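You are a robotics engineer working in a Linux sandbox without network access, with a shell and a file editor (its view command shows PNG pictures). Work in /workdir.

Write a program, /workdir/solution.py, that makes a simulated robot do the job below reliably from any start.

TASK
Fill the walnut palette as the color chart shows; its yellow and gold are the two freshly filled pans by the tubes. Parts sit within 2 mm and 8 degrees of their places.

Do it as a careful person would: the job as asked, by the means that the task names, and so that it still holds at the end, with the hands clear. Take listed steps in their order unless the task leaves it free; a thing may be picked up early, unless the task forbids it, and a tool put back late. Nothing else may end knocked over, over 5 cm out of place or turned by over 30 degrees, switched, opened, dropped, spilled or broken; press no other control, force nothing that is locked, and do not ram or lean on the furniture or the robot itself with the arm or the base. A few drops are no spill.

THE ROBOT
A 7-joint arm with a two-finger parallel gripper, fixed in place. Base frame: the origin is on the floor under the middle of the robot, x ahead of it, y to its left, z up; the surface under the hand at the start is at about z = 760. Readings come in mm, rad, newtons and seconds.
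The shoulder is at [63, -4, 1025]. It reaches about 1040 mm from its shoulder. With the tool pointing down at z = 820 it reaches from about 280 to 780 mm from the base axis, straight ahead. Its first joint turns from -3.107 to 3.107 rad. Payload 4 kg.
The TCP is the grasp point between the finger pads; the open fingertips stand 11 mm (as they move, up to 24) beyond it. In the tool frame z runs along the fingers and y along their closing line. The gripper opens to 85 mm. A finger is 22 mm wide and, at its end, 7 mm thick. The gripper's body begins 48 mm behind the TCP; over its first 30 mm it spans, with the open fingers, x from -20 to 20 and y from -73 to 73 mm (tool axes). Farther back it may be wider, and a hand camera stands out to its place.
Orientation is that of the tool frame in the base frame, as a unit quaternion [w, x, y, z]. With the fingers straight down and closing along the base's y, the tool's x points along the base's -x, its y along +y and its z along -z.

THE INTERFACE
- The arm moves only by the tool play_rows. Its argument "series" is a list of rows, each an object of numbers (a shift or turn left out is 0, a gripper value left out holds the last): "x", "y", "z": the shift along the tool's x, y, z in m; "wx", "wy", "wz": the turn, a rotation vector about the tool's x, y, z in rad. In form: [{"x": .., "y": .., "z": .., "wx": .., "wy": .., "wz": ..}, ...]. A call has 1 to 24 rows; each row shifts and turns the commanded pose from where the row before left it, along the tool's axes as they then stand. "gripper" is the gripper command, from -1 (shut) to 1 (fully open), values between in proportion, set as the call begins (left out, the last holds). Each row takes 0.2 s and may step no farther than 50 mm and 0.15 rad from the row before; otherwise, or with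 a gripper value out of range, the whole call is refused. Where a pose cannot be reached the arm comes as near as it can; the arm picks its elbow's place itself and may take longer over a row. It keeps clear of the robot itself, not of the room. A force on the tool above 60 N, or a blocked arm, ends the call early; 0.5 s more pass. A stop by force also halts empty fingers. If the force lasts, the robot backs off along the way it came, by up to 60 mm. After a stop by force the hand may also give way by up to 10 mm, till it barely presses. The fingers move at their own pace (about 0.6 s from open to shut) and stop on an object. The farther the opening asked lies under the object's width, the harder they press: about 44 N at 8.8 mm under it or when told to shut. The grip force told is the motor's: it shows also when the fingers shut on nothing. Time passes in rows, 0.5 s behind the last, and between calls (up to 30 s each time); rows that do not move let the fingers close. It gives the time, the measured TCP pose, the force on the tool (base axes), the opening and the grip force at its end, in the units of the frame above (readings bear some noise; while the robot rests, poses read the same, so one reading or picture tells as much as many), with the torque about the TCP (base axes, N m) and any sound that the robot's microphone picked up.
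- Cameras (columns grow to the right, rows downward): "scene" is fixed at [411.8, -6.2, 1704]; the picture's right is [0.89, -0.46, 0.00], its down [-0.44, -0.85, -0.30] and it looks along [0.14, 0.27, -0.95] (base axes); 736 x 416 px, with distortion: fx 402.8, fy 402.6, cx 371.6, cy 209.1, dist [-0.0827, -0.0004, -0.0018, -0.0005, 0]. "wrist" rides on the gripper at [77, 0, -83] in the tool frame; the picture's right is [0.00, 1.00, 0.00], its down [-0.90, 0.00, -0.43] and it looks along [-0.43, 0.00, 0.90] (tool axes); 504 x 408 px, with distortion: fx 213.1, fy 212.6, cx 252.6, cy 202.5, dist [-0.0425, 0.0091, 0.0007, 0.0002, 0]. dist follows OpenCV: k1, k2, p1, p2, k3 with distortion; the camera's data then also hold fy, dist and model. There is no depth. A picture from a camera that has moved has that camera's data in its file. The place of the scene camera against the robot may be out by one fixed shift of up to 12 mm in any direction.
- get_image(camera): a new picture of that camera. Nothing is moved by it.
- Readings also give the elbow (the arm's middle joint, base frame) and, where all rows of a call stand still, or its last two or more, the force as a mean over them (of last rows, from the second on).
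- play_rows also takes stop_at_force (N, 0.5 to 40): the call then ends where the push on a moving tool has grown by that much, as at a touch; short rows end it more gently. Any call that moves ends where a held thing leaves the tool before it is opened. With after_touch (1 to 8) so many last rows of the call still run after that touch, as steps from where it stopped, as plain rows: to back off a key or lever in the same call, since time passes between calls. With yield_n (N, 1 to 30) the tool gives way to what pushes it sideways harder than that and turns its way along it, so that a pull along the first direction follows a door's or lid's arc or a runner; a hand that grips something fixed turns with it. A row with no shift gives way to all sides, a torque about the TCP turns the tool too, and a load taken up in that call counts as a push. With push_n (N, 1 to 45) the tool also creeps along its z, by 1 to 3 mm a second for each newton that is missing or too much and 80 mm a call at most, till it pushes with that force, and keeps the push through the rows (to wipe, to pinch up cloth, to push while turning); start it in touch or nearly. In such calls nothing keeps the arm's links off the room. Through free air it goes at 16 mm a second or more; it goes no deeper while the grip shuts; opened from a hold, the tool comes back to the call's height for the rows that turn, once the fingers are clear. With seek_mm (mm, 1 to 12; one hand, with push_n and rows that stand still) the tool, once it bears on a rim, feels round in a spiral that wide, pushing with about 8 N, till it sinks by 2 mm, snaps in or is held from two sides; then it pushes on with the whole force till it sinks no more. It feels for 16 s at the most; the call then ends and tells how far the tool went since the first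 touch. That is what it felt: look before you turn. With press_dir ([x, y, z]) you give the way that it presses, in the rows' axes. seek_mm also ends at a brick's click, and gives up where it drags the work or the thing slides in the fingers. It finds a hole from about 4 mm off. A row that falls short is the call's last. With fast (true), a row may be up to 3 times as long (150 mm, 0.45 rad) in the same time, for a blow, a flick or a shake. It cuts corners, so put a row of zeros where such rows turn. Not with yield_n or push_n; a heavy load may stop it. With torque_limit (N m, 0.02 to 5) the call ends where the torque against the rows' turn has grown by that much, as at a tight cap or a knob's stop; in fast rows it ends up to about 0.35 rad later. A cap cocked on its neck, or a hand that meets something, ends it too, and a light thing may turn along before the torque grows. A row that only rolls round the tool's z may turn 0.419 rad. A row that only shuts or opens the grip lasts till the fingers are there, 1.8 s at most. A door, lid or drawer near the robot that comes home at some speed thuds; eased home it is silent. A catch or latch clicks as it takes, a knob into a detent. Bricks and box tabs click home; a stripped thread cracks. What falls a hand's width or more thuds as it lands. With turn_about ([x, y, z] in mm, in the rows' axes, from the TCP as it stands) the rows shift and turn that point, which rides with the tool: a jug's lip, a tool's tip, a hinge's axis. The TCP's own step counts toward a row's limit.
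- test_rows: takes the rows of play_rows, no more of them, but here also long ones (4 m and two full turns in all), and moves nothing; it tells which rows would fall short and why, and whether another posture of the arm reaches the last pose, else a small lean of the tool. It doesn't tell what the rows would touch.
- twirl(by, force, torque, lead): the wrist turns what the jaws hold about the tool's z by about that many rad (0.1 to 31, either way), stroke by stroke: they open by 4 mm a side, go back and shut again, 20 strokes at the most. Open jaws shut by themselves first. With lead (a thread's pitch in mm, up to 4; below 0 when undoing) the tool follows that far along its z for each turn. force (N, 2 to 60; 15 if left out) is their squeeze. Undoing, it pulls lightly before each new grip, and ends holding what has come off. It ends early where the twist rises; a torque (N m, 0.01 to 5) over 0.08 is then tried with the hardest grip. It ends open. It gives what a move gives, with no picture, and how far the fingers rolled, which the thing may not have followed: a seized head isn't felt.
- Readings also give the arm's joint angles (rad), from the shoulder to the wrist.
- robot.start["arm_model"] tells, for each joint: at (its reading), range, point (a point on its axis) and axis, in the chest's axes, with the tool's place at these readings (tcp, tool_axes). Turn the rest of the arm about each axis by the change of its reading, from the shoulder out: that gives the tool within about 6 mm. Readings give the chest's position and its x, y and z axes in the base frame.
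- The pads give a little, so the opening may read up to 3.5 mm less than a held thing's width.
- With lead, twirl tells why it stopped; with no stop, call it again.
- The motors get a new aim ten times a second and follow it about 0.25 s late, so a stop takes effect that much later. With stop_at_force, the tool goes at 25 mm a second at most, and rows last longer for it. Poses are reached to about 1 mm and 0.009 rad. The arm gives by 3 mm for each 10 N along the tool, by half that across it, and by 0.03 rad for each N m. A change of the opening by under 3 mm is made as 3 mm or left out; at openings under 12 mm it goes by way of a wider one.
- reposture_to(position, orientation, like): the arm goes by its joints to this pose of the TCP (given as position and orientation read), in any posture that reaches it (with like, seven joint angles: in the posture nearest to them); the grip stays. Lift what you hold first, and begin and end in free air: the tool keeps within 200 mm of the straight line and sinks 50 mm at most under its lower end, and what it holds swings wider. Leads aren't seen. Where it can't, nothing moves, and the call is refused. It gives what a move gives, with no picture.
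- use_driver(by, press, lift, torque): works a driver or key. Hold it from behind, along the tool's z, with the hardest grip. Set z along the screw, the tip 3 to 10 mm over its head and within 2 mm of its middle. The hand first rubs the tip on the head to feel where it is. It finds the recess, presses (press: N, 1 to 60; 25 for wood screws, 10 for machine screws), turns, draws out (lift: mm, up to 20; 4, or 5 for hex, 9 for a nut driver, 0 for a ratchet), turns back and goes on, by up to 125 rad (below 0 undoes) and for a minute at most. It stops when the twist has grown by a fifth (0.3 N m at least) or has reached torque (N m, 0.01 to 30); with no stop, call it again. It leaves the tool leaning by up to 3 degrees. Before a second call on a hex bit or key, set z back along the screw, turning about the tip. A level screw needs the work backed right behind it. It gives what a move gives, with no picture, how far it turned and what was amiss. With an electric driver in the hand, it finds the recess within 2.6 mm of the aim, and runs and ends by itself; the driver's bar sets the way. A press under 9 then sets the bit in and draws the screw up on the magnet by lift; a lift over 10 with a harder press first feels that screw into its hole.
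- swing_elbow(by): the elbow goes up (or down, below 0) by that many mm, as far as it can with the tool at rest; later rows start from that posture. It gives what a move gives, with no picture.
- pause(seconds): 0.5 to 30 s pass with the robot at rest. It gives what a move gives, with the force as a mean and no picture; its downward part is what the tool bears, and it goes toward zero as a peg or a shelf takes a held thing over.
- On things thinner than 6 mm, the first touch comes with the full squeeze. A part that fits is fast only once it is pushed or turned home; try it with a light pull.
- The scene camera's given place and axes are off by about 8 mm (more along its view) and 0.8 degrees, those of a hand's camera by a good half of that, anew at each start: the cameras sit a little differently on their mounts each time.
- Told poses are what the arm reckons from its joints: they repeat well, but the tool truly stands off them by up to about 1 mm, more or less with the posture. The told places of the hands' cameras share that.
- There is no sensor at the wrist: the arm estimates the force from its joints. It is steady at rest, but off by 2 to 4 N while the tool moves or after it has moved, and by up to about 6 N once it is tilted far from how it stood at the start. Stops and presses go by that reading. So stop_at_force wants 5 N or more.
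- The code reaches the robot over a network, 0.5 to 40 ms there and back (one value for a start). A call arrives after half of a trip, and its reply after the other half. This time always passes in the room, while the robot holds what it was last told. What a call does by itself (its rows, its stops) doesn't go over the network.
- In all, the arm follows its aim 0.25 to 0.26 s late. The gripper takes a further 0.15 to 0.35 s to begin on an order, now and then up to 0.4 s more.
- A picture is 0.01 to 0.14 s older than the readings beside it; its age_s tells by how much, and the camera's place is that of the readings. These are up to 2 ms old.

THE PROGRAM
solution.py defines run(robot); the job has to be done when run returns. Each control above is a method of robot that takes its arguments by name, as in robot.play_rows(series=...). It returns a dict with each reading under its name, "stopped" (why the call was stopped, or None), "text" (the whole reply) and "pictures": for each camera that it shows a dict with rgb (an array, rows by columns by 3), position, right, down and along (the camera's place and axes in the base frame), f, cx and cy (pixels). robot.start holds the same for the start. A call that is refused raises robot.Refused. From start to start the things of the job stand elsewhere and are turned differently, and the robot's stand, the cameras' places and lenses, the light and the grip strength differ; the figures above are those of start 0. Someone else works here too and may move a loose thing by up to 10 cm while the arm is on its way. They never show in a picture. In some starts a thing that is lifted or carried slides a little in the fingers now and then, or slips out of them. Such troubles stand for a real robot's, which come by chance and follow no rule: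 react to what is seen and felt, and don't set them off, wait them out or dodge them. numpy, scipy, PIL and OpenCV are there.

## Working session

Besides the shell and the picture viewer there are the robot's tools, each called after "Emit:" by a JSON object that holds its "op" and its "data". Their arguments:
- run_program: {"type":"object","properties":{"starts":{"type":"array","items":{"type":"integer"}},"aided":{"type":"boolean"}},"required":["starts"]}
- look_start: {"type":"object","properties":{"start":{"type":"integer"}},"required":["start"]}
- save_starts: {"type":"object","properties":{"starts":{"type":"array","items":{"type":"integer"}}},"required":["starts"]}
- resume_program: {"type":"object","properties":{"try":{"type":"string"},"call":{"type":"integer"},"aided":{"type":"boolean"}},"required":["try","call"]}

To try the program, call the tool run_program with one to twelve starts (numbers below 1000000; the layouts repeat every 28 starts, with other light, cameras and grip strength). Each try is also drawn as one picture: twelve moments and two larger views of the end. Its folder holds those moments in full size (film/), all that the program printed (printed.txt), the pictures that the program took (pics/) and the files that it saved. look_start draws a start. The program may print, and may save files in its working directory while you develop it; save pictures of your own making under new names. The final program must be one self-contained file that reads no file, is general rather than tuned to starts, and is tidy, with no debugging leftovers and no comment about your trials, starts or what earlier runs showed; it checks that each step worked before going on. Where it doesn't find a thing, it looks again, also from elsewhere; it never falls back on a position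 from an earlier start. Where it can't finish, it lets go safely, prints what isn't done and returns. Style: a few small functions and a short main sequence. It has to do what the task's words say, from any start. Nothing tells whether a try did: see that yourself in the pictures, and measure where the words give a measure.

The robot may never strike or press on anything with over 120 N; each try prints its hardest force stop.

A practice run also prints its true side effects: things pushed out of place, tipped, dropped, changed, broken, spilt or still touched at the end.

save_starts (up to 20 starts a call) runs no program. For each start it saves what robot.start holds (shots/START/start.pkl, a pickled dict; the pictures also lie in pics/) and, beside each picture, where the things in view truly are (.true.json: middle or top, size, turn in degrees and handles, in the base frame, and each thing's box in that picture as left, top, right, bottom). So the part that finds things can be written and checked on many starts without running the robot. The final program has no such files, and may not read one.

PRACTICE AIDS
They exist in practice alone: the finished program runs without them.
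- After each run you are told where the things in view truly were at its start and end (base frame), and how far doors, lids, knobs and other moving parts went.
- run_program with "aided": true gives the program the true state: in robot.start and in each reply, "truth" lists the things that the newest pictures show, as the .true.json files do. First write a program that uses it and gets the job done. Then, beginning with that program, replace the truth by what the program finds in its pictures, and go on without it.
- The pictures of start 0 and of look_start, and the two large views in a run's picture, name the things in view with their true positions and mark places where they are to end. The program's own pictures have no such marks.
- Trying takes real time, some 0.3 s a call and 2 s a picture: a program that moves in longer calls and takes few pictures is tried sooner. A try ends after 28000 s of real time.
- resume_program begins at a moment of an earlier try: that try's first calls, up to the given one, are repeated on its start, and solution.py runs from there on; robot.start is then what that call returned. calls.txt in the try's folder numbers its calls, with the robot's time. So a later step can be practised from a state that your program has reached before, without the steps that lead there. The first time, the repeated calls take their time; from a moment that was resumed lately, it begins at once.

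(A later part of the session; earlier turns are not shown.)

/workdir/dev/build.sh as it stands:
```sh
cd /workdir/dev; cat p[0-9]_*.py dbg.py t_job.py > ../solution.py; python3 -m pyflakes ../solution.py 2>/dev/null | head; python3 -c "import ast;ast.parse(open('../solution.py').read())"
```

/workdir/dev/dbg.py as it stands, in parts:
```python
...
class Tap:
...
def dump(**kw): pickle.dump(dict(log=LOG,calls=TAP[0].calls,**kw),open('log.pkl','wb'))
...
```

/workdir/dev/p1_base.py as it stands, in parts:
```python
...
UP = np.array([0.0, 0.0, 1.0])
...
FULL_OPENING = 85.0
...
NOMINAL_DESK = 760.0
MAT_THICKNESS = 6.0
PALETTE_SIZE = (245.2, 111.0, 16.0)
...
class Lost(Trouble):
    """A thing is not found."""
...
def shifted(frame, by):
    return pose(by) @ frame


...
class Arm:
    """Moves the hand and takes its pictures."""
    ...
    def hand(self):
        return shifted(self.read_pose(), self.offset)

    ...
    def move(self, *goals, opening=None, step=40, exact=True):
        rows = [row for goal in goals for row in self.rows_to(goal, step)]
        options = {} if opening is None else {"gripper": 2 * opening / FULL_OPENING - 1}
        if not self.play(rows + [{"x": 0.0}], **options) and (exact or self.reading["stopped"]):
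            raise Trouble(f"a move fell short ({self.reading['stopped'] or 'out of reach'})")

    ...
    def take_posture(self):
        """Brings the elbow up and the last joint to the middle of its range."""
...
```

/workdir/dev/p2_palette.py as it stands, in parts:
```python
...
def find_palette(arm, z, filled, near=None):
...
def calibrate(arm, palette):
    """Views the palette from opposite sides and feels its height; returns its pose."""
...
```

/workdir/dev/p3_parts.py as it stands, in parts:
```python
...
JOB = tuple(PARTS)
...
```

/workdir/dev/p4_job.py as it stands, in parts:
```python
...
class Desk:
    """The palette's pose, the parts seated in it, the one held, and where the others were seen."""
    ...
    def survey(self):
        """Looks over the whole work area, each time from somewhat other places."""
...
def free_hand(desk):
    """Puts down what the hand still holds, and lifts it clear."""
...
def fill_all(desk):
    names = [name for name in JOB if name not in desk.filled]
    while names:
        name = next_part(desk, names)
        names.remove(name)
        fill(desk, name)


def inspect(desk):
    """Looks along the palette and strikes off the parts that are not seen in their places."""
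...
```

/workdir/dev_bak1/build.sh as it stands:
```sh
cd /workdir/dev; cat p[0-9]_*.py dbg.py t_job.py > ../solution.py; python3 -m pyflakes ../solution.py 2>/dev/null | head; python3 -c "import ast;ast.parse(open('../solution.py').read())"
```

```bash
cd /workdir/dev; cat p4_job.py
```

```text
# ---------------------------------------------------------------- what is known of the desk

CARRY = 20.0                      # the fingertips travel this high above the palette
VIEW_OPENING, CLEARANCE = 58.0, 7.0
SPARE_PLACES = ((-185.0, -30.0), (185.0, -30.0))
SURVEY = ((-220, -85), (0, -85), (220, -85), (220, 35), (0, 35), (-220, 35),
          (-190, 160), (0, 160), (190, 160))


class Desk:
    """The palette's pose, the parts seated in it, the one held, and where the others were seen."""

    def __init__(self, arm, palette):
        self.arm = arm
        self.palette = palette
        self.filled = {}              # the frames of the seated parts, in the palette's frame
        self.hold = None
        self.handled = {}             # where the hand last had to do with a part
        self.sightings = []
        self.surveys = 0

    @property
    def mat(self):
        return self.palette[2, 3] - PALETTE_SIZE[2]

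    def ground(self, view, pixel):
        """The height of what a pan that shows at this pixel stands on."""
        top = self.palette[2, 3] - RECESS_DEPTH / 2
        point = apply(inverse(self.palette), view.on_plane(pixel, top + HALF[2])[0])
        return top if beyond(point, PALETTE_SIZE) < 0 else self.mat

    def carried(self, hand):
        """The hand at the height where it, and what it holds, pass over everything."""
        z = self.palette[2, 3] + CARRY
        if self.hold:
            part = PARTS[self.hold.shape]
            z += max(part.size[2] + part.grip[2] - 4, 0)
        return shifted(hand, (z - hand[2, 3]) * UP)

    def over(self, u, v, height, turn=0.0):
        """The hand that has the camera over this point of the palette's frame."""
        yaw = heading(self.palette) + np.pi / 2 + turn
        return camera_over(apply(self.palette, (u, v, height)), yaw)

    def follow_palette(self, view, least=0.55):
        covered = {self.hold.name: None} if self.hold else {}
        palette, share = fit_palette(view, self.palette, self.filled | covered, 1.5, (2.9, 1.5, 1))
        debug("follow", palette[:2, 3].round(1), np.degrees(heading(palette)).round(2), round(share, 2))
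        if share < least:
            raise Trouble("the palette is not where it was")
        self.palette = palette

    def check_palette(self):
        try:
            self.follow_palette(self.arm.look_from(self.over(0, 45, 170), FULL_OPENING), 0.75)
        except Trouble:
            self.palette = find_palette(self.arm, self.palette[2, 3], self.filled,
                                        near=self.palette[:3, 3])

    def loose_parts(self, view):
        """Sightings of parts, but for those that are known to be seated."""
        seats = [self.palette @ frame for frame in self.filled.values()]
        return [sighting for sighting in spot_parts(view, self.ground)
                if all(apart(sighting.frame, place) > 8 for place in seats)]

    def survey(self):
        """Looks over the whole work area, each time from somewhat other places."""
        spread, height, turn = ((1, 150, 0), (1.2, 185, 0.3), (1.1, 165, -0.3))[self.surveys % 3]
        self.surveys += 1
        self.sightings = []
        for u, v in SURVEY:
            view = self.arm.look_from(self.over(spread * u, v, height, turn), FULL_OPENING)
            self.sightings += self.loose_parts(view)
            if "brush" not in self.filled and v < 100:
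                self.sightings += spot_brush(view, self.palette @ pose((spread * u, v, -5)))
        if "brush" not in self.filled:
            view = self.arm.look_from(self.over(0, 10, 280, turn))
            self.sightings += spot_brush(view, shifted(self.palette, -5 * UP))

    def likeliest(self, name, sightings=None):
        """The best sighting of a part, or of a fallen pan near where it was handled."""
        def doubt(sighting):
            if sighting.name == name:
                return sighting.doubt
            if sighting.name in FALLEN and sighting.name.pan == PARTS[name].size:
                away = apart(sighting.frame, self.handled[name]) if name in self.handled else np.inf
                return sighting.doubt + away / 40 if away < 100 else np.inf
            return np.inf

        best = min(self.sightings if sightings is None else sightings, key=doubt, default=None)
        return best if best is not None and doubt(best) < np.inf else None

    def forget(self, sighting):
        """Drops a sighting and those like it."""
        self.sightings = [other for other in self.sightings if other.name != sighting.name
                          or apart(other.frame, sighting.frame) > 15]

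    def note(self, name, frame):
        """Remembers where the hand has left a part."""
        self.handled[name] = frame
        self.sightings = [Sighting(name, frame, 0.0)] + [
            other for other in self.sightings if other.name != name and other.name not in FALLEN]


def facing_outward(frame, name):
    """The yaw along the part's x that twists the wrist least."""
    return azimuth(frame[:3, 3]) if name == "dish" else row_yaw(frame)


def sight(desk, name):
    """Goes to look straight down on a part; returns that view and its sighting there."""
    surveys = desk.surveys
    for _ in range(8):
        while desk.likeliest(name) is None and desk.surveys < surveys + 2:
            desk.check_palette()
            desk.survey()
        guess = desk.likeliest(name)
        if guess is None:
            break
        desk.forget(guess)
        above = apply(guess.frame, (PARTS[name].grip[0], 0, 0))
        above[2] = desk.palette[2, 3] + 130
        view = desk.arm.look_from(camera_over(above, facing_outward(guess.frame, name))
                                  @ pose((25, 0, 0)), VIEW_OPENING)
        sighting = guess if name == "brush" else desk.likeliest(name, desk.loose_parts(view))
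        debug("sight", name, sighting and (sighting.name, round(sighting.doubt, 1), (sighting.frame[:2, 3] - guess.frame[:2, 3]).round()))
        if sighting is not None:
            if apart(sighting.frame, guess.frame) < 25:
                return view, sighting
            desk.sightings.append(sighting._replace(doubt=0.0))
    raise Lost("it is not to be seen")


def levelled(desk, shape, frame):
    """A frame that is nearly level is made so, and put on the mat or desk if it is near them."""
    size = PARTS[shape].size
    if tilt(frame) * max(size) > 0.55 * MAT_THICKNESS and shape not in FALLEN:
        return frame
    x, y, z = frame[:3, 3]
    for ground in (desk.mat, desk.mat - MAT_THICKNESS):
        if abs(ground + size[2] - z) < 2:
            z = ground + size[2]
    return pose((x, y, z), heading(frame) * UP)


def locate(desk, name):
    """Measures a part from above and from where the hand stands over it.

    Returns the view from above, the shape as which the part lies, and its frame.
    """
    above, (shape, guess, _) = sight(desk, name)
    over = hand_pose(apply(guess, PARTS[name].grip), facing_outward(guess, name))
    aslant = desk.arm.look_from(desk.carried(over))
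    frame = levelled(desk, shape, measure([above, aslant], shape, guess))
    if shape in FALLEN:
        frame = paint_toward_x(aslant, name, shape, frame)
    return above, shape, frame


# ---------------------------------------------------------------- gripping

# frame is the part's frame, turned so that the fingers close along its y: in the base
# frame for a Grip, in the hand's for a Hold. A square grip lets the part go into its
# place, or a fallen pan be tipped over, as it is held.
Grip = namedtuple("Grip", "shape hand frame turn width square cost")
Hold = namedtuple("Hold", "name shape frame turn width")

FINGERS_DOWN = pose(turn=(np.pi, 0, 0))
MOST_TWIST = 2.9
TIPPING, HEAD_START = 0.96, 0.42  # the hand's lean as it tips a pan, and as it takes one face down


def clutter(desk, view, shape, frame, points):
    """How surely another thing stands at each of these points near a part."""
    part = PARTS[shape]
    local, in_palette = apply(inverse(frame), points), apply(inverse(desk.palette), points)
    on_palette = beyond(in_palette, PALETTE_SIZE) < 0
    found = 1.0 * (on_palette & (in_palette[..., 2] < -3))
    if shape != "brush":
        def white_at(places):
            return np.median(whiteness(view.sample(view.pixels(apply(frame, places)))))

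        rim = part.outline.points - part.outline.normals * (shape not in POCKETS)
        white = max(white_at(rim), 1.8 * white_at(circle((0, 0), 45, 60).points))
        tops = np.concatenate([points[..., :2], np.full_like(points[..., 2:], frame[2, 3])], -1)
        colors = view.sample(view.pixels(tops))
        others = np.clip((whiteness(colors) / white - 0.7) / 0.15, 0, 1)
        others += 0.3 * brownness(colors) * (beyond(in_palette, PALETTE_SIZE) > 5)
        own = (np.linalg.norm(local[..., :2], axis=-1) - DISH[0] / 2 if shape == "dish"
               else beyond(local, part.size))
        found += others * (own > 2)
        brush = desk.likeliest("brush")
        if brush is not None and "brush" not in desk.filled:
            found += beyond(apply(inverse(brush.frame), points), (BRUSH[0], 22)) < 0
    return found


def finger_room(width):
    """Points of the hand's frame that the fingertips need free, with a margin."""
    across = width / 2 + np.arange(0.5, CLEARANCE / 2 + FINGER_THICKNESS + 2)
    along = np.arange(-FINGER_WIDTH / 2 - 1.5, FINGER_WIDTH / 2 + 2)
    x, y = np.meshgrid(along, np.r_[-across, across])
    return np.stack([x, y, 0 * x], -1)


def seating_turn(name):
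    """A pan or the dish goes in with the camera toward the palette's middle."""
    return np.pi * (PARTS[name].seat[0, 3] > -10)


def roomy_shifts(desk, name):
    """The shifts of the fingers on a pan that keep them clear of the pans seated beside it."""
    x, y = PARTS[name].seat[:2, 3]
    beside = [pocket for other, pocket in POCKETS.items()
              if other in desk.filled and pocket.centre[1] == y]
    gaps = {shift: min([3.0] + [abs(pocket.centre[0] - x - shift * np.cos(seating_turn(name)))
                                - (pocket.size[0] + FINGER_WIDTH) / 2 for pocket in beside])
            for shift in (0, -2, 2, -4, 4)}
    return [shift for shift, gap in gaps.items() if gap > max(gaps.values()) - 0.5]


def gripping_hand(shape, frame, turn, shift):
    """The hand for a grip so turned and shifted; it follows the part's tilt across the fingers."""
    turned = frame @ pose(PARTS[shape].grip) @ pose(turn=turn * UP)
    tips = apply(turned, (shift, 0, 0))
    roll = np.clip(np.arcsin(turned[2, 1]), -0.4, 0.4)
    pitch = HEAD_START * (shape in FALLEN and shape.posture == "face" and turn == 0)
    yaw = wrap(np.arctan2(-turned[0, 1], turned[1, 1]) - azimuth(tips))
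    yaw = azimuth(tips) + np.clip(yaw, -MOST_TWIST, MOST_TWIST)
    return within_reach(pose(tips, yaw * UP) @ pose(turn=(roll, pitch, 0)) @ FINGERS_DOWN)


def grips(desk, view, shape, frame):
    """The ways to grip a part, each with what speaks against it."""
    steps = {"brush": 2, "dish": 16}.get(shape, 4)
    for turn in np.arange(steps) * 2 * np.pi / steps:
        crosswise = steps == 4 and abs(np.sin(turn)) > 0.5
        turned, width = frame @ pose(turn=turn * UP), PARTS[shape].size[0 if crosswise else 1]
        for shift in (0, -2, 2, -4, 4, -7, 7) if steps == 4 else (0,):
            hand = gripping_hand(shape, frame, turn, shift)
            if shape in FALLEN:
                square = (turn, shift) == (0, 4)
            else:
                square = (not crosswise and max(tilt(hand), tilt(frame)) < np.radians(2.5)
                          and shift in roomy_shifts(desk, shape))
            blocked = clutter(desk, view, shape, frame, apply(hand, finger_room(width))).sum()
            cost = (blocked + 12 * (not square) + 150 * turned[2, 1] ** 2 + abs(shift)
                    + 2 * twist(hand) + 100 * (twist(hand) > 2.6 and shape not in FALLEN))
            yield Grip(shape, hand, turned, turn, width, square, cost)


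def choose_grip(desk, view, shape, frame, failed):
    """The best grip, shunning those that are like the ones that failed."""
    def cost(grip):
        likes = [max(1 - apart(grip.hand, hand) / 16, 0) for hand in failed
                 if abs(grip.hand[:3, 1] @ hand[:3, 1]) > 0.95]
        return grip.cost + 20 * sum(likes)

    grip = min(grips(desk, view, shape, frame), key=cost)
    debug("grip", shape, round(grip.turn, 1), apply(inverse(grip.frame), grip.hand[:3, 3]).round(1), grip.square, round(grip.cost), round(np.degrees(tilt(grip.hand))))
    return grip


def holding(arm, width):
    return width - 4 < arm.opening < width + 3


def pick(desk, name, grip):
    """Grips a part where it lies and lifts it."""
    arm = desk.arm
    depth = -PARTS[grip.shape].grip[2] + FINGER_WIDTH / 2 * np.sin(tilt(grip.hand))
    arm.move(desk.carried(grip.hand @ pose(-(depth + 9) * UP)), opening=grip.width + CLEARANCE)
    arm.move(grip.hand @ pose(-(depth + 9) * UP), step=10)
    arm.move(grip.hand @ pose(-(depth + 3.5) * UP), step=4)
    desk.note(name, grip.frame @ pose(turn=-grip.turn * UP))
    short = arm.feel(grip.hand)
    if short > 2.5:
        debug("touched", short)
        raise Trouble("the fingers met something on their way down")
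    if short > 0.8:
        arm.move(arm.hand @ pose(-0.8 * UP))
    arm.set_opening(max(grip.width - 10, 0))
    held = inverse(arm.hand) @ grip.frame
    debug("held", held[:3, 3].round(1), round(arm.opening, 1))
    if not holding(arm, grip.width):
        raise Trouble("the fingers did not close on it")
    desk.hold = Hold(name, grip.shape, shifted(held, (0, -held[1, 3], 0)), grip.turn, grip.width)
    arm.move(desk.carried(arm.hand), step=12)


def let_go(desk):
    """Eases the fingers open and lifts them clear."""
    arm, hold = desk.arm, desk.hold
    if hold:
        part = arm.hand @ hold.frame @ pose(turn=-hold.turn * UP)
        desk.note(hold.name, pose(part[:3, 3], heading(part) * UP))
    desk.hold, opening = None, arm.opening
    for wider in (3.2, CLEARANCE):
        arm.set_opening(min(opening + wider, FULL_OPENING))
    arm.move(desk.carried(arm.hand), step=10, exact=False)


# ---------------------------------------------------------------- putting down

def spare_place(desk, lean):
    """The middle of the roomiest patch of bare mat at the nearer end of the palette."""
    for u, v in sorted(SPARE_PLACES, key=lambda place: apart(
            desk.palette @ pose((*place, 0)), desk.arm.hand)):
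        upright = desk.over(u, v + 20, 132)
        tips = np.maximum(upright[:3, 3], desk.carried(upright)[:3, 3])
        desk.arm.move(hand_pose(tips, heading(upright), lean), step=20, exact=False)
        middle = desk.palette @ pose((u, v, -10))
        grid = np.arange(-70.0, 71)
        rgb, seen = desk.arm.look().top_view(middle, grid, grid)
        rgb = cv2.GaussianBlur(rgb, (0, 0), 1)
        plain = np.ptp(rgb, axis=-1) < 0.3 * rgb.max(axis=-1)
        step = cv2.morphologyEx(whiteness(rgb), cv2.MORPH_GRADIENT, np.ones((5, 5)))
        bare = np.pad(seen & plain & (step < 0.3 * whiteness(rgb)), 1)
        room = cv2.distanceTransform(np.uint8(bare), cv2.DIST_L2, 5)[1:-1, 1:-1]
        row, column = np.unravel_index(room.argmax(), room.shape)
        debug("spare", room.max(), u + grid[column], v + grid[row])
        if room.max() > 25:
            break
    return np.r_[apply(middle, (grid[column], grid[row], 0))[:2], desk.mat]


def tipping_hand(place, yaw):
    """The hand leant far over, camera up, as near to this yaw as leaves the arm room."""
    def merit(turn):
        wrist = apply(hands[turn], (0, 0, -WRIST))
        return min(np.linalg.norm(wrist - SHOULDER), 360) - 10 * abs(turn)

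    hands = {turn: hand_pose(place, yaw + turn) @ pose(turn=(0, TIPPING, 0))
             for turn in np.radians(np.arange(-90, 91, 15))}
    return hands[max(hands, key=merit)]


def set_down(desk, tip=False):
    """Lays the held part on a bare patch of the mat, level or tipped over, to be gripped anew."""
    arm, hold, size = desk.arm, desk.hold, PARTS[desk.hold.shape].size
    yaw = heading(desk.palette) + np.pi / 2
    lean = turn_between((hand_pose((0, 0, 0), yaw) @ hold.frame)[:3, 2], UP)
    lean *= 0 if tip else min(1, 0.3 / (np.linalg.norm(lean) + 1e-9))
    place = spare_place(desk, lean)
    hand = tipping_hand(place, yaw) if tip else hand_pose(place, yaw, lean)
    corners = np.array([(x, y, -1) for x in (-0.5, 0.5) for y in (-0.5, 0.5)]) * size
    if hold.width != size[1]:
        corners = corners[:, (1, 0, 2)]
    hand = shifted(hand, (desk.mat - 1 - apply(hand @ hold.frame, corners)[:, 2].min()) * UP)
    arm.move(desk.carried(hand), shifted(hand, 10 * UP), step=15)
    short = arm.feel(hand)
    debug("down", round(short, 1), arm.hand[:3, 3].round(1), np.round(arm.reading["joint angles"], 1))
    let_go(desk)


def seating_hand(desk):
    """The hand that has the held part in its place."""
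    hold = desk.hold
    turn = hold.turn if hold.name == "brush" else seating_turn(hold.name)
    return desk.palette @ PARTS[hold.name].seat @ pose(turn=turn * UP) @ inverse(hold.frame)


def insert(desk):
    """Lowers the held part into its place."""
    arm = desk.arm
    for _ in range(2):
        arm.move(desk.carried(seating_hand(desk)), step=15 if desk.hold.name in WET else 35)
        view = arm.look()
        desk.follow_palette(view)
        debug_drift(view, desk.hold)
        home = seating_hand(desk)
        for height in (12, 7.5):
            arm.move(shifted(home, height * UP), step=5)
        goal = shifted(home, max(desk.palette[2, 3] - home[2, 3], -1) * UP)
        short = arm.feel(goal)
        debug("insert", desk.hold.name, (goal[:3, 3] - arm.hand[:3, 3]).round(1), round(arm.hand[2, 3] - home[2, 3], 1), np.round(arm.reading["wrist_force"]))
        if min(short, arm.hand[2, 3] - home[2, 3]) < 1.5:
            return
        arm.move(desk.carried(goal), step=8)
    raise Trouble("it does not go into its place")


def in_place(desk, name, frame):
    """Whether a part with this frame lies in its place."""
    off = inverse(desk.palette @ PARTS[name].seat) @ frame
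    turn = {"dish": 0, "brush": wrap(heading(off))}.get(name, wrap(heading(off), np.pi))
    return (abs(off[:3, 3]) < (2, 2, 2.5)).all() and max(abs(turn), tilt(off)) < np.radians(7)


def seen_seated(desk, view, name):
    """Whether the view shows a part in its place; if so, it is put down as filled."""
    frame, misses = fit_part([view], name, desk.palette @ PARTS[name].seat,
                             (2, 2, 0.7, 1e-4, 1e-4, 0.05), (3, 1.5, 1.5 * PARTS[name].sharp))
    debug("seated", name, (inverse(desk.palette @ PARTS[name].seat) @ frame)[:3, 3].round(1), round(agreement(misses, 1), 2), len(misses))
    if agreement(misses, 1) < 0.8 or not in_place(desk, name, frame):
        return False
    desk.filled[name] = inverse(desk.palette) @ frame
    return True


# ---------------------------------------------------------------- the job

def attempt(desk, name, failed):
    """Moves a part once: into its place if it can be gripped squarely, else onto the mat."""
    view, shape, frame = locate(desk, name)
    if shape == name and in_place(desk, name, frame):
        desk.filled[name] = PARTS[name].seat
        return
    grip = choose_grip(desk, view, shape, frame, failed)
    failed.append(grip.hand)
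    pick(desk, name, grip)
    failed.pop()
    if shape != name or not grip.square:
        set_down(desk, tip=grip.square)
        return
    insert(desk)
    let_go(desk)
    desk.note(name, desk.palette @ PARTS[name].seat)
    view = desk.arm.look_from(desk.carried(desk.arm.hand), FULL_OPENING)
    desk.follow_palette(view)
    seen_seated(desk, view, name)


def free_hand(desk):
    """Puts down what the hand still holds, and lifts it clear."""
    arm = desk.arm
    arm.play([{"x": 0.0}] * 2)
    if desk.hold and holding(arm, desk.hold.width):
        arm.move(desk.carried(arm.hand), step=12, exact=False)
        set_down(desk)
    else:
        let_go(desk)


def fill(desk, name):
    """Works on one part till it is seen in its place, or the attempts are used up."""
    failed = []
    for _ in range(9):
        try:
            attempt(desk, name, failed)
        except Lost as trouble:
            print(f"{name}: {trouble}")
            return
        except Trouble as trouble:
            print(f"{name}: {trouble}")
            debug("TROUBLE", name, trouble)
            recover(desk)
        if name in desk.filled:
            return


def recover(desk):
    """Frees the hand, also if the part slips on the way, and makes sure of the palette's place."""
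    try:
        free_hand(desk)
    except Trouble:
        free_hand(desk)
    desk.check_palette()


def next_part(desk, names):
    """Half pans first, beginning with those on the spare places; then all in the chart's order.

    So no whole pan has to go between two others, where the fingers barely fit.
    """
    def urgency(name):
        sighting = desk.likeliest(name)
        if PARTS[name].size != HALF or sighting is None:
            return np.inf
        return min(apart(sighting.frame, desk.palette @ pose((*place, 0))) for place in SPARE_PLACES)
    return min(names, key=urgency)


def fill_all(desk):
    names = [name for name in JOB if name not in desk.filled]
    while names:
        name = next_part(desk, names)
        names.remove(name)
        fill(desk, name)


def inspect(desk):
    """Looks along the palette and strikes off the parts that are not seen in their places."""
    desk.check_palette()
    unchecked = list(desk.filled)
    for u in (-110, -45, 20, 85):
        view = desk.arm.look_from(desk.over(u, 50, 130), FULL_OPENING)
        desk.follow_palette(view, 0)
        unchecked = [name for name in unchecked
                     if abs(u - PARTS[name].seat[0, 3]) > 66 or not seen_seated(desk, view, name)]
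    for name in unchecked:
        del desk.filled[name]
        desk.note(name, desk.palette @ PARTS[name].seat)
```

```bash
cd /workdir/dev; cat dbg.py t_job.py t_top.py; cat lib.py
```

```text
# ---- development only
import pickle, time
LOG=[];TAG=[''];TAP=[None];LAST={}
def debug(*a):
    open("debug.txt","a").write(f"[{TAP[0].n} p{len(LOG)-1}] "+" ".join(map(str,a)).replace('np.float64','')+"\n")
def debug_color(f,c): pass
def debug_drift(view, hold):
    guess = view.hand @ hold.frame
    frame, misses = fit_part([view], hold.name, guess, (3, 0.01, 0.01, 1e-4, 1e-4, 1e-4), (3, 1.5))
    LOG[-1]['hold']=(hold.name,hold.frame)
    tr=[t for t in LOG[-1]['truth'] or [] if tkey(t['name'])==hold.name]
    debug("drift", hold.name, round(apply(inverse(guess), frame[:3, 3])[0], 2), round(agreement(misses,1),2), len(misses),
          'true',[(apply(inverse(guess),t['centre'])+(0,0,5)).round(1).tolist()+[t['tilt']] for t in tr])
def tkey(n): return 'yellow' if 'aryl' in n else 'gold' if 'quin' in n else n.split()[0]
class Tap:
    def __init__(s,r): s._r=r; s.start=r.start; s.Refused=r.Refused; s.last=r.start; s.n=0; TAP[0]=s; s.pos={}; s.calls=[]
    def __getattr__(s,k):
        f=getattr(s._r,k)
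        def g(**kw):
            out=f(**kw); s.n+=1
            if k=='get_image':
                LOG.append(dict(n=s.n,pic=dict(out['pictures'][kw['camera']]),truth=out.get('truth'),opening=s.last['gripper_width'],joints=s.last['joint angles'],tag=TAG[0]))
            elif 'position' in out:
                s.last=out
                s.calls.append((s.n,out['position'],out['orientation'],out['gripper_width'],out['gripper_force'],out['wrist_force'],out['stopped'],out.get('truth')))
                if out['stopped'] and 'as much as was asked' not in out['stopped']: debug('  !!',k,out['stopped'][:200])
                if 'sound' in out['text'] or 'thud' in out['text']: debug('  SOUND',out['text'][-200:])
            for t in out.get('truth') or []:
                p=np.array(t['centre']); q=s.pos.get(t['name'])
                if q is not None and np.linalg.norm(p-q[0])>2.5 and np.linalg.norm(p-np.array(s.last['position'])+25*UP)>20 and not q[1]:
                    debug('  MOVED',t['name'],q[0],p,t['tilt'])
                s.pos[t['name']]=(p,np.linalg.norm(p-np.array(s.last['position'])+25*UP)<20)
            return out
        return g
def dump(**kw): pickle.dump(dict(log=LOG,calls=TAP[0].calls,**kw),open('log.pkl','wb'))
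def report(desk): debug('palette',desk.palette[:3,3].round(1),np.degrees(heading(desk.palette)))
def run(robot):
    t0=time.time()
    robot=Tap(robot);arm=Arm(robot);desk=None
    try:
        arm.take_posture()
        desk=Desk(arm,calibrate(arm,find_palette(arm,782.,{})))
        desk.survey()
        for r in range(3):
            fill_all(desk)
            inspect(desk)
            print('missing',[n for n in JOB if n not in desk.filled],round(time.time()-t0))
            if len(desk.filled)==len(JOB): break
        report(desk)
    finally:
        dump(mount=arm.mount,palette=desk and desk.palette)

def topple(desk,name,flip=False):
    view,shape,frame=locate(desk,name)
    if shape==name:
        shape=Fallen(PARTS[name].size,'face')
        if abs(wrap(heading(frame)-azimuth(frame[:3,3])))>np.pi/2: frame=slid(frame,(0,0,np.pi))
    else: frame=slid(frame,(0,0,np.pi))
    grip=[g for g in grips(desk,view,shape,frame) if g.square][0]
    pick(desk,name,grip); set_down(desk,tip=True)
def run(robot):
    robot=Tap(robot);arm=Arm(robot);desk=None
    try:
        arm.take_posture()
        desk=Desk(arm,calibrate(arm,find_palette(arm,782.,{})))
        desk.survey()
        for name,n in (('rose',1),('black',1),('crimson',2),('slate',2)):
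            try:
                for k in range(n): topple(desk,name)
            except Trouble as t: print('topple',name,t); recover(desk)
            debug('TOPPLED',name,[(t['centre'],t['tilt']) for t in TAP[0].last.get('truth') or [] if tkey(t['name'])==name])
            fill(desk,name)
        print(list(desk.filled))
    finally:
        dump(mount=arm.mount,palette=desk and desk.palette)
import glob,pickle,sys,os,time
for f in sorted(glob.glob('/workdir/dev/p[0-9]_*.py')): exec(compile(open(f).read(),f,'exec'))
def debug(*a): pass
np.set_printoptions(suppress=True,linewidth=200,precision=2)
def load(run):
    d=pickle.load(open(f'/workdir/runs/{run}/log.pkl','rb'))
    for l in d['log']: l['view']=View(l['pic'],d['mount'],l['opening'])
    return d
def save(n,im): cv2.imwrite(n,np.ascontiguousarray(np.clip(im,0,255).astype(np.uint8)[...,::-1]))
def tile(ims,n):
    ims=list(ims)+[np.zeros_like(ims[0])]*(-len(ims)%n)
    return np.vstack([np.hstack(ims[i:i+n]) for i in range(0,len(ims),n)])
COL=[]
def debug_color(f,c): COL.append((f[:3,3],c))
def recal(d):
    vs=[l['view'] for l in d['log'] if l['tag']=='cal']
    d['mount'],d['palette']=fit_mount(vs,d['mount'],d['palette'])
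    for l in d['log']: l['view']=View(l['pic'],d['mount'],l['opening'])
    return d
```

```bash
cd /workdir; grep -h -E "MOVED|!!|TROUBLE|TOPPLED|SOUND|face|down|spare" runs/016_start19/debug.txt | cut -c1-220; sh dev/build.sh; tail -20 solution.py
```

```text
[50 p18] spare 41.0 -213.0 -26.0
[52 p18]   MOVED rose half pan [409. 114. 784.] [410. 113. 774.] 79
[52 p18] down 0.3 [409.9 112.1 778.9] [ 1.6  1.1  0.9  2.   0.1  0.7 -2.1]
[55 p18] TOPPLED rose [([410.0, 114.0, 774.0], 87)]
[59 p20] face [0.98 0.97 0.98] False
[61 p20]   MOVED prussian whole pan [354. 145. 771.] [413. 155. 771.] 0
[68 p21] spare 32.3938 -202.0 -41.0
[70 p21] down 0.6 [394.6 101.9 778.3] [ 1.6  1.1  0.9  2.1  0.1  0.7 -2.1]
[111 p29] spare 33.556595 205.0 -60.0
[113 p29]   MOVED black whole pan [ 376. -306.  786.] [ 375. -305.  776.] 81
[113 p29] down -0.3 [ 375.9 -305.1  779.6] [-2.   1.2 -0.9  2.1 -0.3  0.3  2. ]
[116 p29] TOPPLED black [([374.0, -306.0, 775.0], 87)]
[120 p31] face [0.97 0.97 0.96] False
[130 p32] spare 34.159695 205.0 -60.0
[132 p32]   MOVED black whole pan [ 377. -304.  785.] [ 377. -305.  775.] 32
[132 p32] down 0.3 [ 376.1 -305.3  780.3] [-2.   1.2 -0.9  2.1 -0.4  0.3  2.1]
[168 p39] spare 53.0 183.0 -43.0
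[170 p39]   MOVED crimson whole pan [ 393. -282.  786.] [ 394. -283.  776.] 79
[170 p39] down 0.1 [ 393.6 -283.5  780. ] [-2.   1.2 -0.9  2.1 -0.4  0.2  2.1]
[177 p41] face [1.14 1.12 1.1 ] False
[185 p42] spare 53.0 183.0 -44.0
[188 p42] down 2.0 [ 392.2 -283.6  782. ] [-2.   1.2 -0.9  2.1 -0.5  0.2  2.2]
[191 p42] TOPPLED crimson [([387.0, -284.0, 771.0], 180)]
[193 p43] sight crimson (Fallen(pan=(19.0, 30.0, 10.0), posture='face'), (5.3), array([3., 1.]))
[195 p44] measure Fallen(pan=(19.0, 30.0, 10.0), posture='face') [ 386.5 -285.2  774.4] 3.3 1.0 76
[195 p44] grip Fallen(pan=(19.0, 30.0, 10.0), posture='face') 0.0 [ 4.   0.  -4.2] True 6 24
[203 p45] spare 52.0 183.0 -43.0
[205 p45]   MOVED crimson whole pan [ 393. -282.  786.] [ 392. -284.  776.] 101
[205 p45] down 0.0 [ 392.2 -283.7  779.6] [-2.   1.2 -0.9  2.1 -0.5  0.3  2.3]
[212 p47] face [0.74 0.14 0.16] True
[220 p48] spare 52.34729 183.0 -44.0
[222 p48]   MOVED crimson whole pan [ 393. -283.  786.] [ 393. -283.  776.] 32
[222 p48] down 0.3 [ 392.1 -283.3  779.7] [-2.   1.2 -0.9  2.1 -0.6  0.3  2.3]
[257 p55] spare 32.968994 -203.0 -41.0
[259 p55]   MOVED slate half pan [394. 103. 783.] [394. 103. 774.] 79
[259 p55] down 0.5 [394.4 102.4 778.5] [ 1.7  1.2  1.   2.1 -0.2  0.7 -1.8]
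[266 p57] face [1. 1. 1.] False
[274 p58] spare 32.3938 -202.0 -40.0
[276 p58] down 1.6 [394.7 101.6 780.2] [ 1.7  1.3  1.1  2.1 -0.2  0.7 -1.7]
[279 p58] TOPPLED slate [([392.0, 107.0, 771.0], 180)]
[281 p59] sight slate (Fallen(pan=(16.0, 19.0, 10.0), posture='face'), (5.1), array([ 1., -2.]))
[283 p60] measure Fallen(pan=(16.0, 19.0, 10.0), posture='face') [391.5 106.5 776.3] 3.5 1.0 52
[283 p60] grip Fallen(pan=(16.0, 19.0, 10.0), posture='face') 0.0 [ 4.  -0.  -4.2] True 7 24
[291 p61] spare 32.5907 -202.0 -40.0
[293 p61]   MOVED slate half pan [395. 101. 784.] [396. 101. 775.] 101
[293 p61] down 1.1 [395.8 101.1 779.4] [ 1.8  1.3  1.1  2.1 -0.3  0.7 -1.6]
[300 p63] face [0.48 0.51 0.55] True
[308 p64] spare 32.3938 -202.0 -40.0
[310 p64] down -0.2 [395.4 101.5 777.7] [ 1.8  1.4  1.2  2.1 -0.4  0.7 -1.5]
                s.pos[t['name']]=(p,np.linalg.norm(p-np.array(s.last['position'])+25*UP)<20)
            return out
        return g
def dump(**kw): pickle.dump(dict(log=LOG,calls=TAP[0].calls,**kw),open('log.pkl','wb'))
def report(desk): debug('palette',desk.palette[:3,3].round(1),np.degrees(heading(desk.palette)))
def run(robot):
    t0=time.time()
    robot=Tap(robot);arm=Arm(robot);desk=None
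    try:
        arm.take_posture()
        desk=Desk(arm,calibrate(arm,find_palette(arm,782.,{})))
        desk.survey()
        for r in range(3):
            fill_all(desk)
            inspect(desk)
            print('missing',[n for n in JOB if n not in desk.filled],round(time.time()-t0))
            if len(desk.filled)==len(JOB): break
        report(desk)
    finally:
        dump(mount=arm.mount,palette=desk and desk.palette)
```

```bash
cd /workdir/dev; cat > p5_main.py <<'EOF'


def prepare(arm):
    """Finds the palette and fits the camera's place to it, anew if the views disagree."""
    arm.take_posture()
    z = NOMINAL_DESK + MAT_THICKNESS + PALETTE_SIZE[2]
    for _ in range(3):
        try:
            return Desk(arm, calibrate(arm, find_palette(arm, z, {})))
        except Trouble as trouble:
            print(f"palette: {trouble}")
    raise Lost("the palette's place is not known")


def work(desk):
    """Fills and inspects the palette, in further rounds if something is amiss."""
    desk.survey()
    for _ in range(ROUNDS):
        fill_all(desk)
        inspect(desk)
        if len(desk.filled) == len(JOB):
            return


def withdraw(arm, desk):
    """Lays down what is still held and raises the open hand."""
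    try:
        if desk and desk.hold:
            free_hand(desk)
        arm.move(shifted(arm.hand, 60 * UP), exact=False)
        arm.move(shifted(arm.hand, 60 * UP), opening=FULL_OPENING, exact=False)
    except (Trouble, arm.robot.Refused) as trouble:
        print(f"The hand is not clear: {trouble}")


def run(robot):
    arm, desk = Arm(robot), None
    try:
        desk = prepare(arm)
        work(desk)
    except (Trouble, robot.Refused) as trouble:
        print(f"Stopped: {trouble}")
    withdraw(arm, desk)
    missing = [name for name in JOB if not desk or name not in desk.filled]
    print(f"Not done: {', '.join(missing)}" if missing else "The palette is filled.")
EOF
sed -i 's/^VIEW_OPENING, CLEARANCE = 58.0, 7.0/VIEW_OPENING, CLEARANCE = 58.0, 7.0\nROUNDS, ATTEMPTS = 3, 9/; s/for _ in range(9):/for _ in range(ATTEMPTS):/' p4_job.py
cat > t_job.py <<'EOF'
_run, _work = run, work
KEEP = {}
def work(desk):
    KEEP['desk'] = desk
    _work(desk)
def run(robot):
    robot = Tap(robot)
    try:
        _run(robot)
    finally:
        desk = KEEP.get('desk')
        dump(mount=desk and desk.arm.mount, palette=desk and desk.palette)
EOF
sh build.sh
```

```text
(no output)
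```

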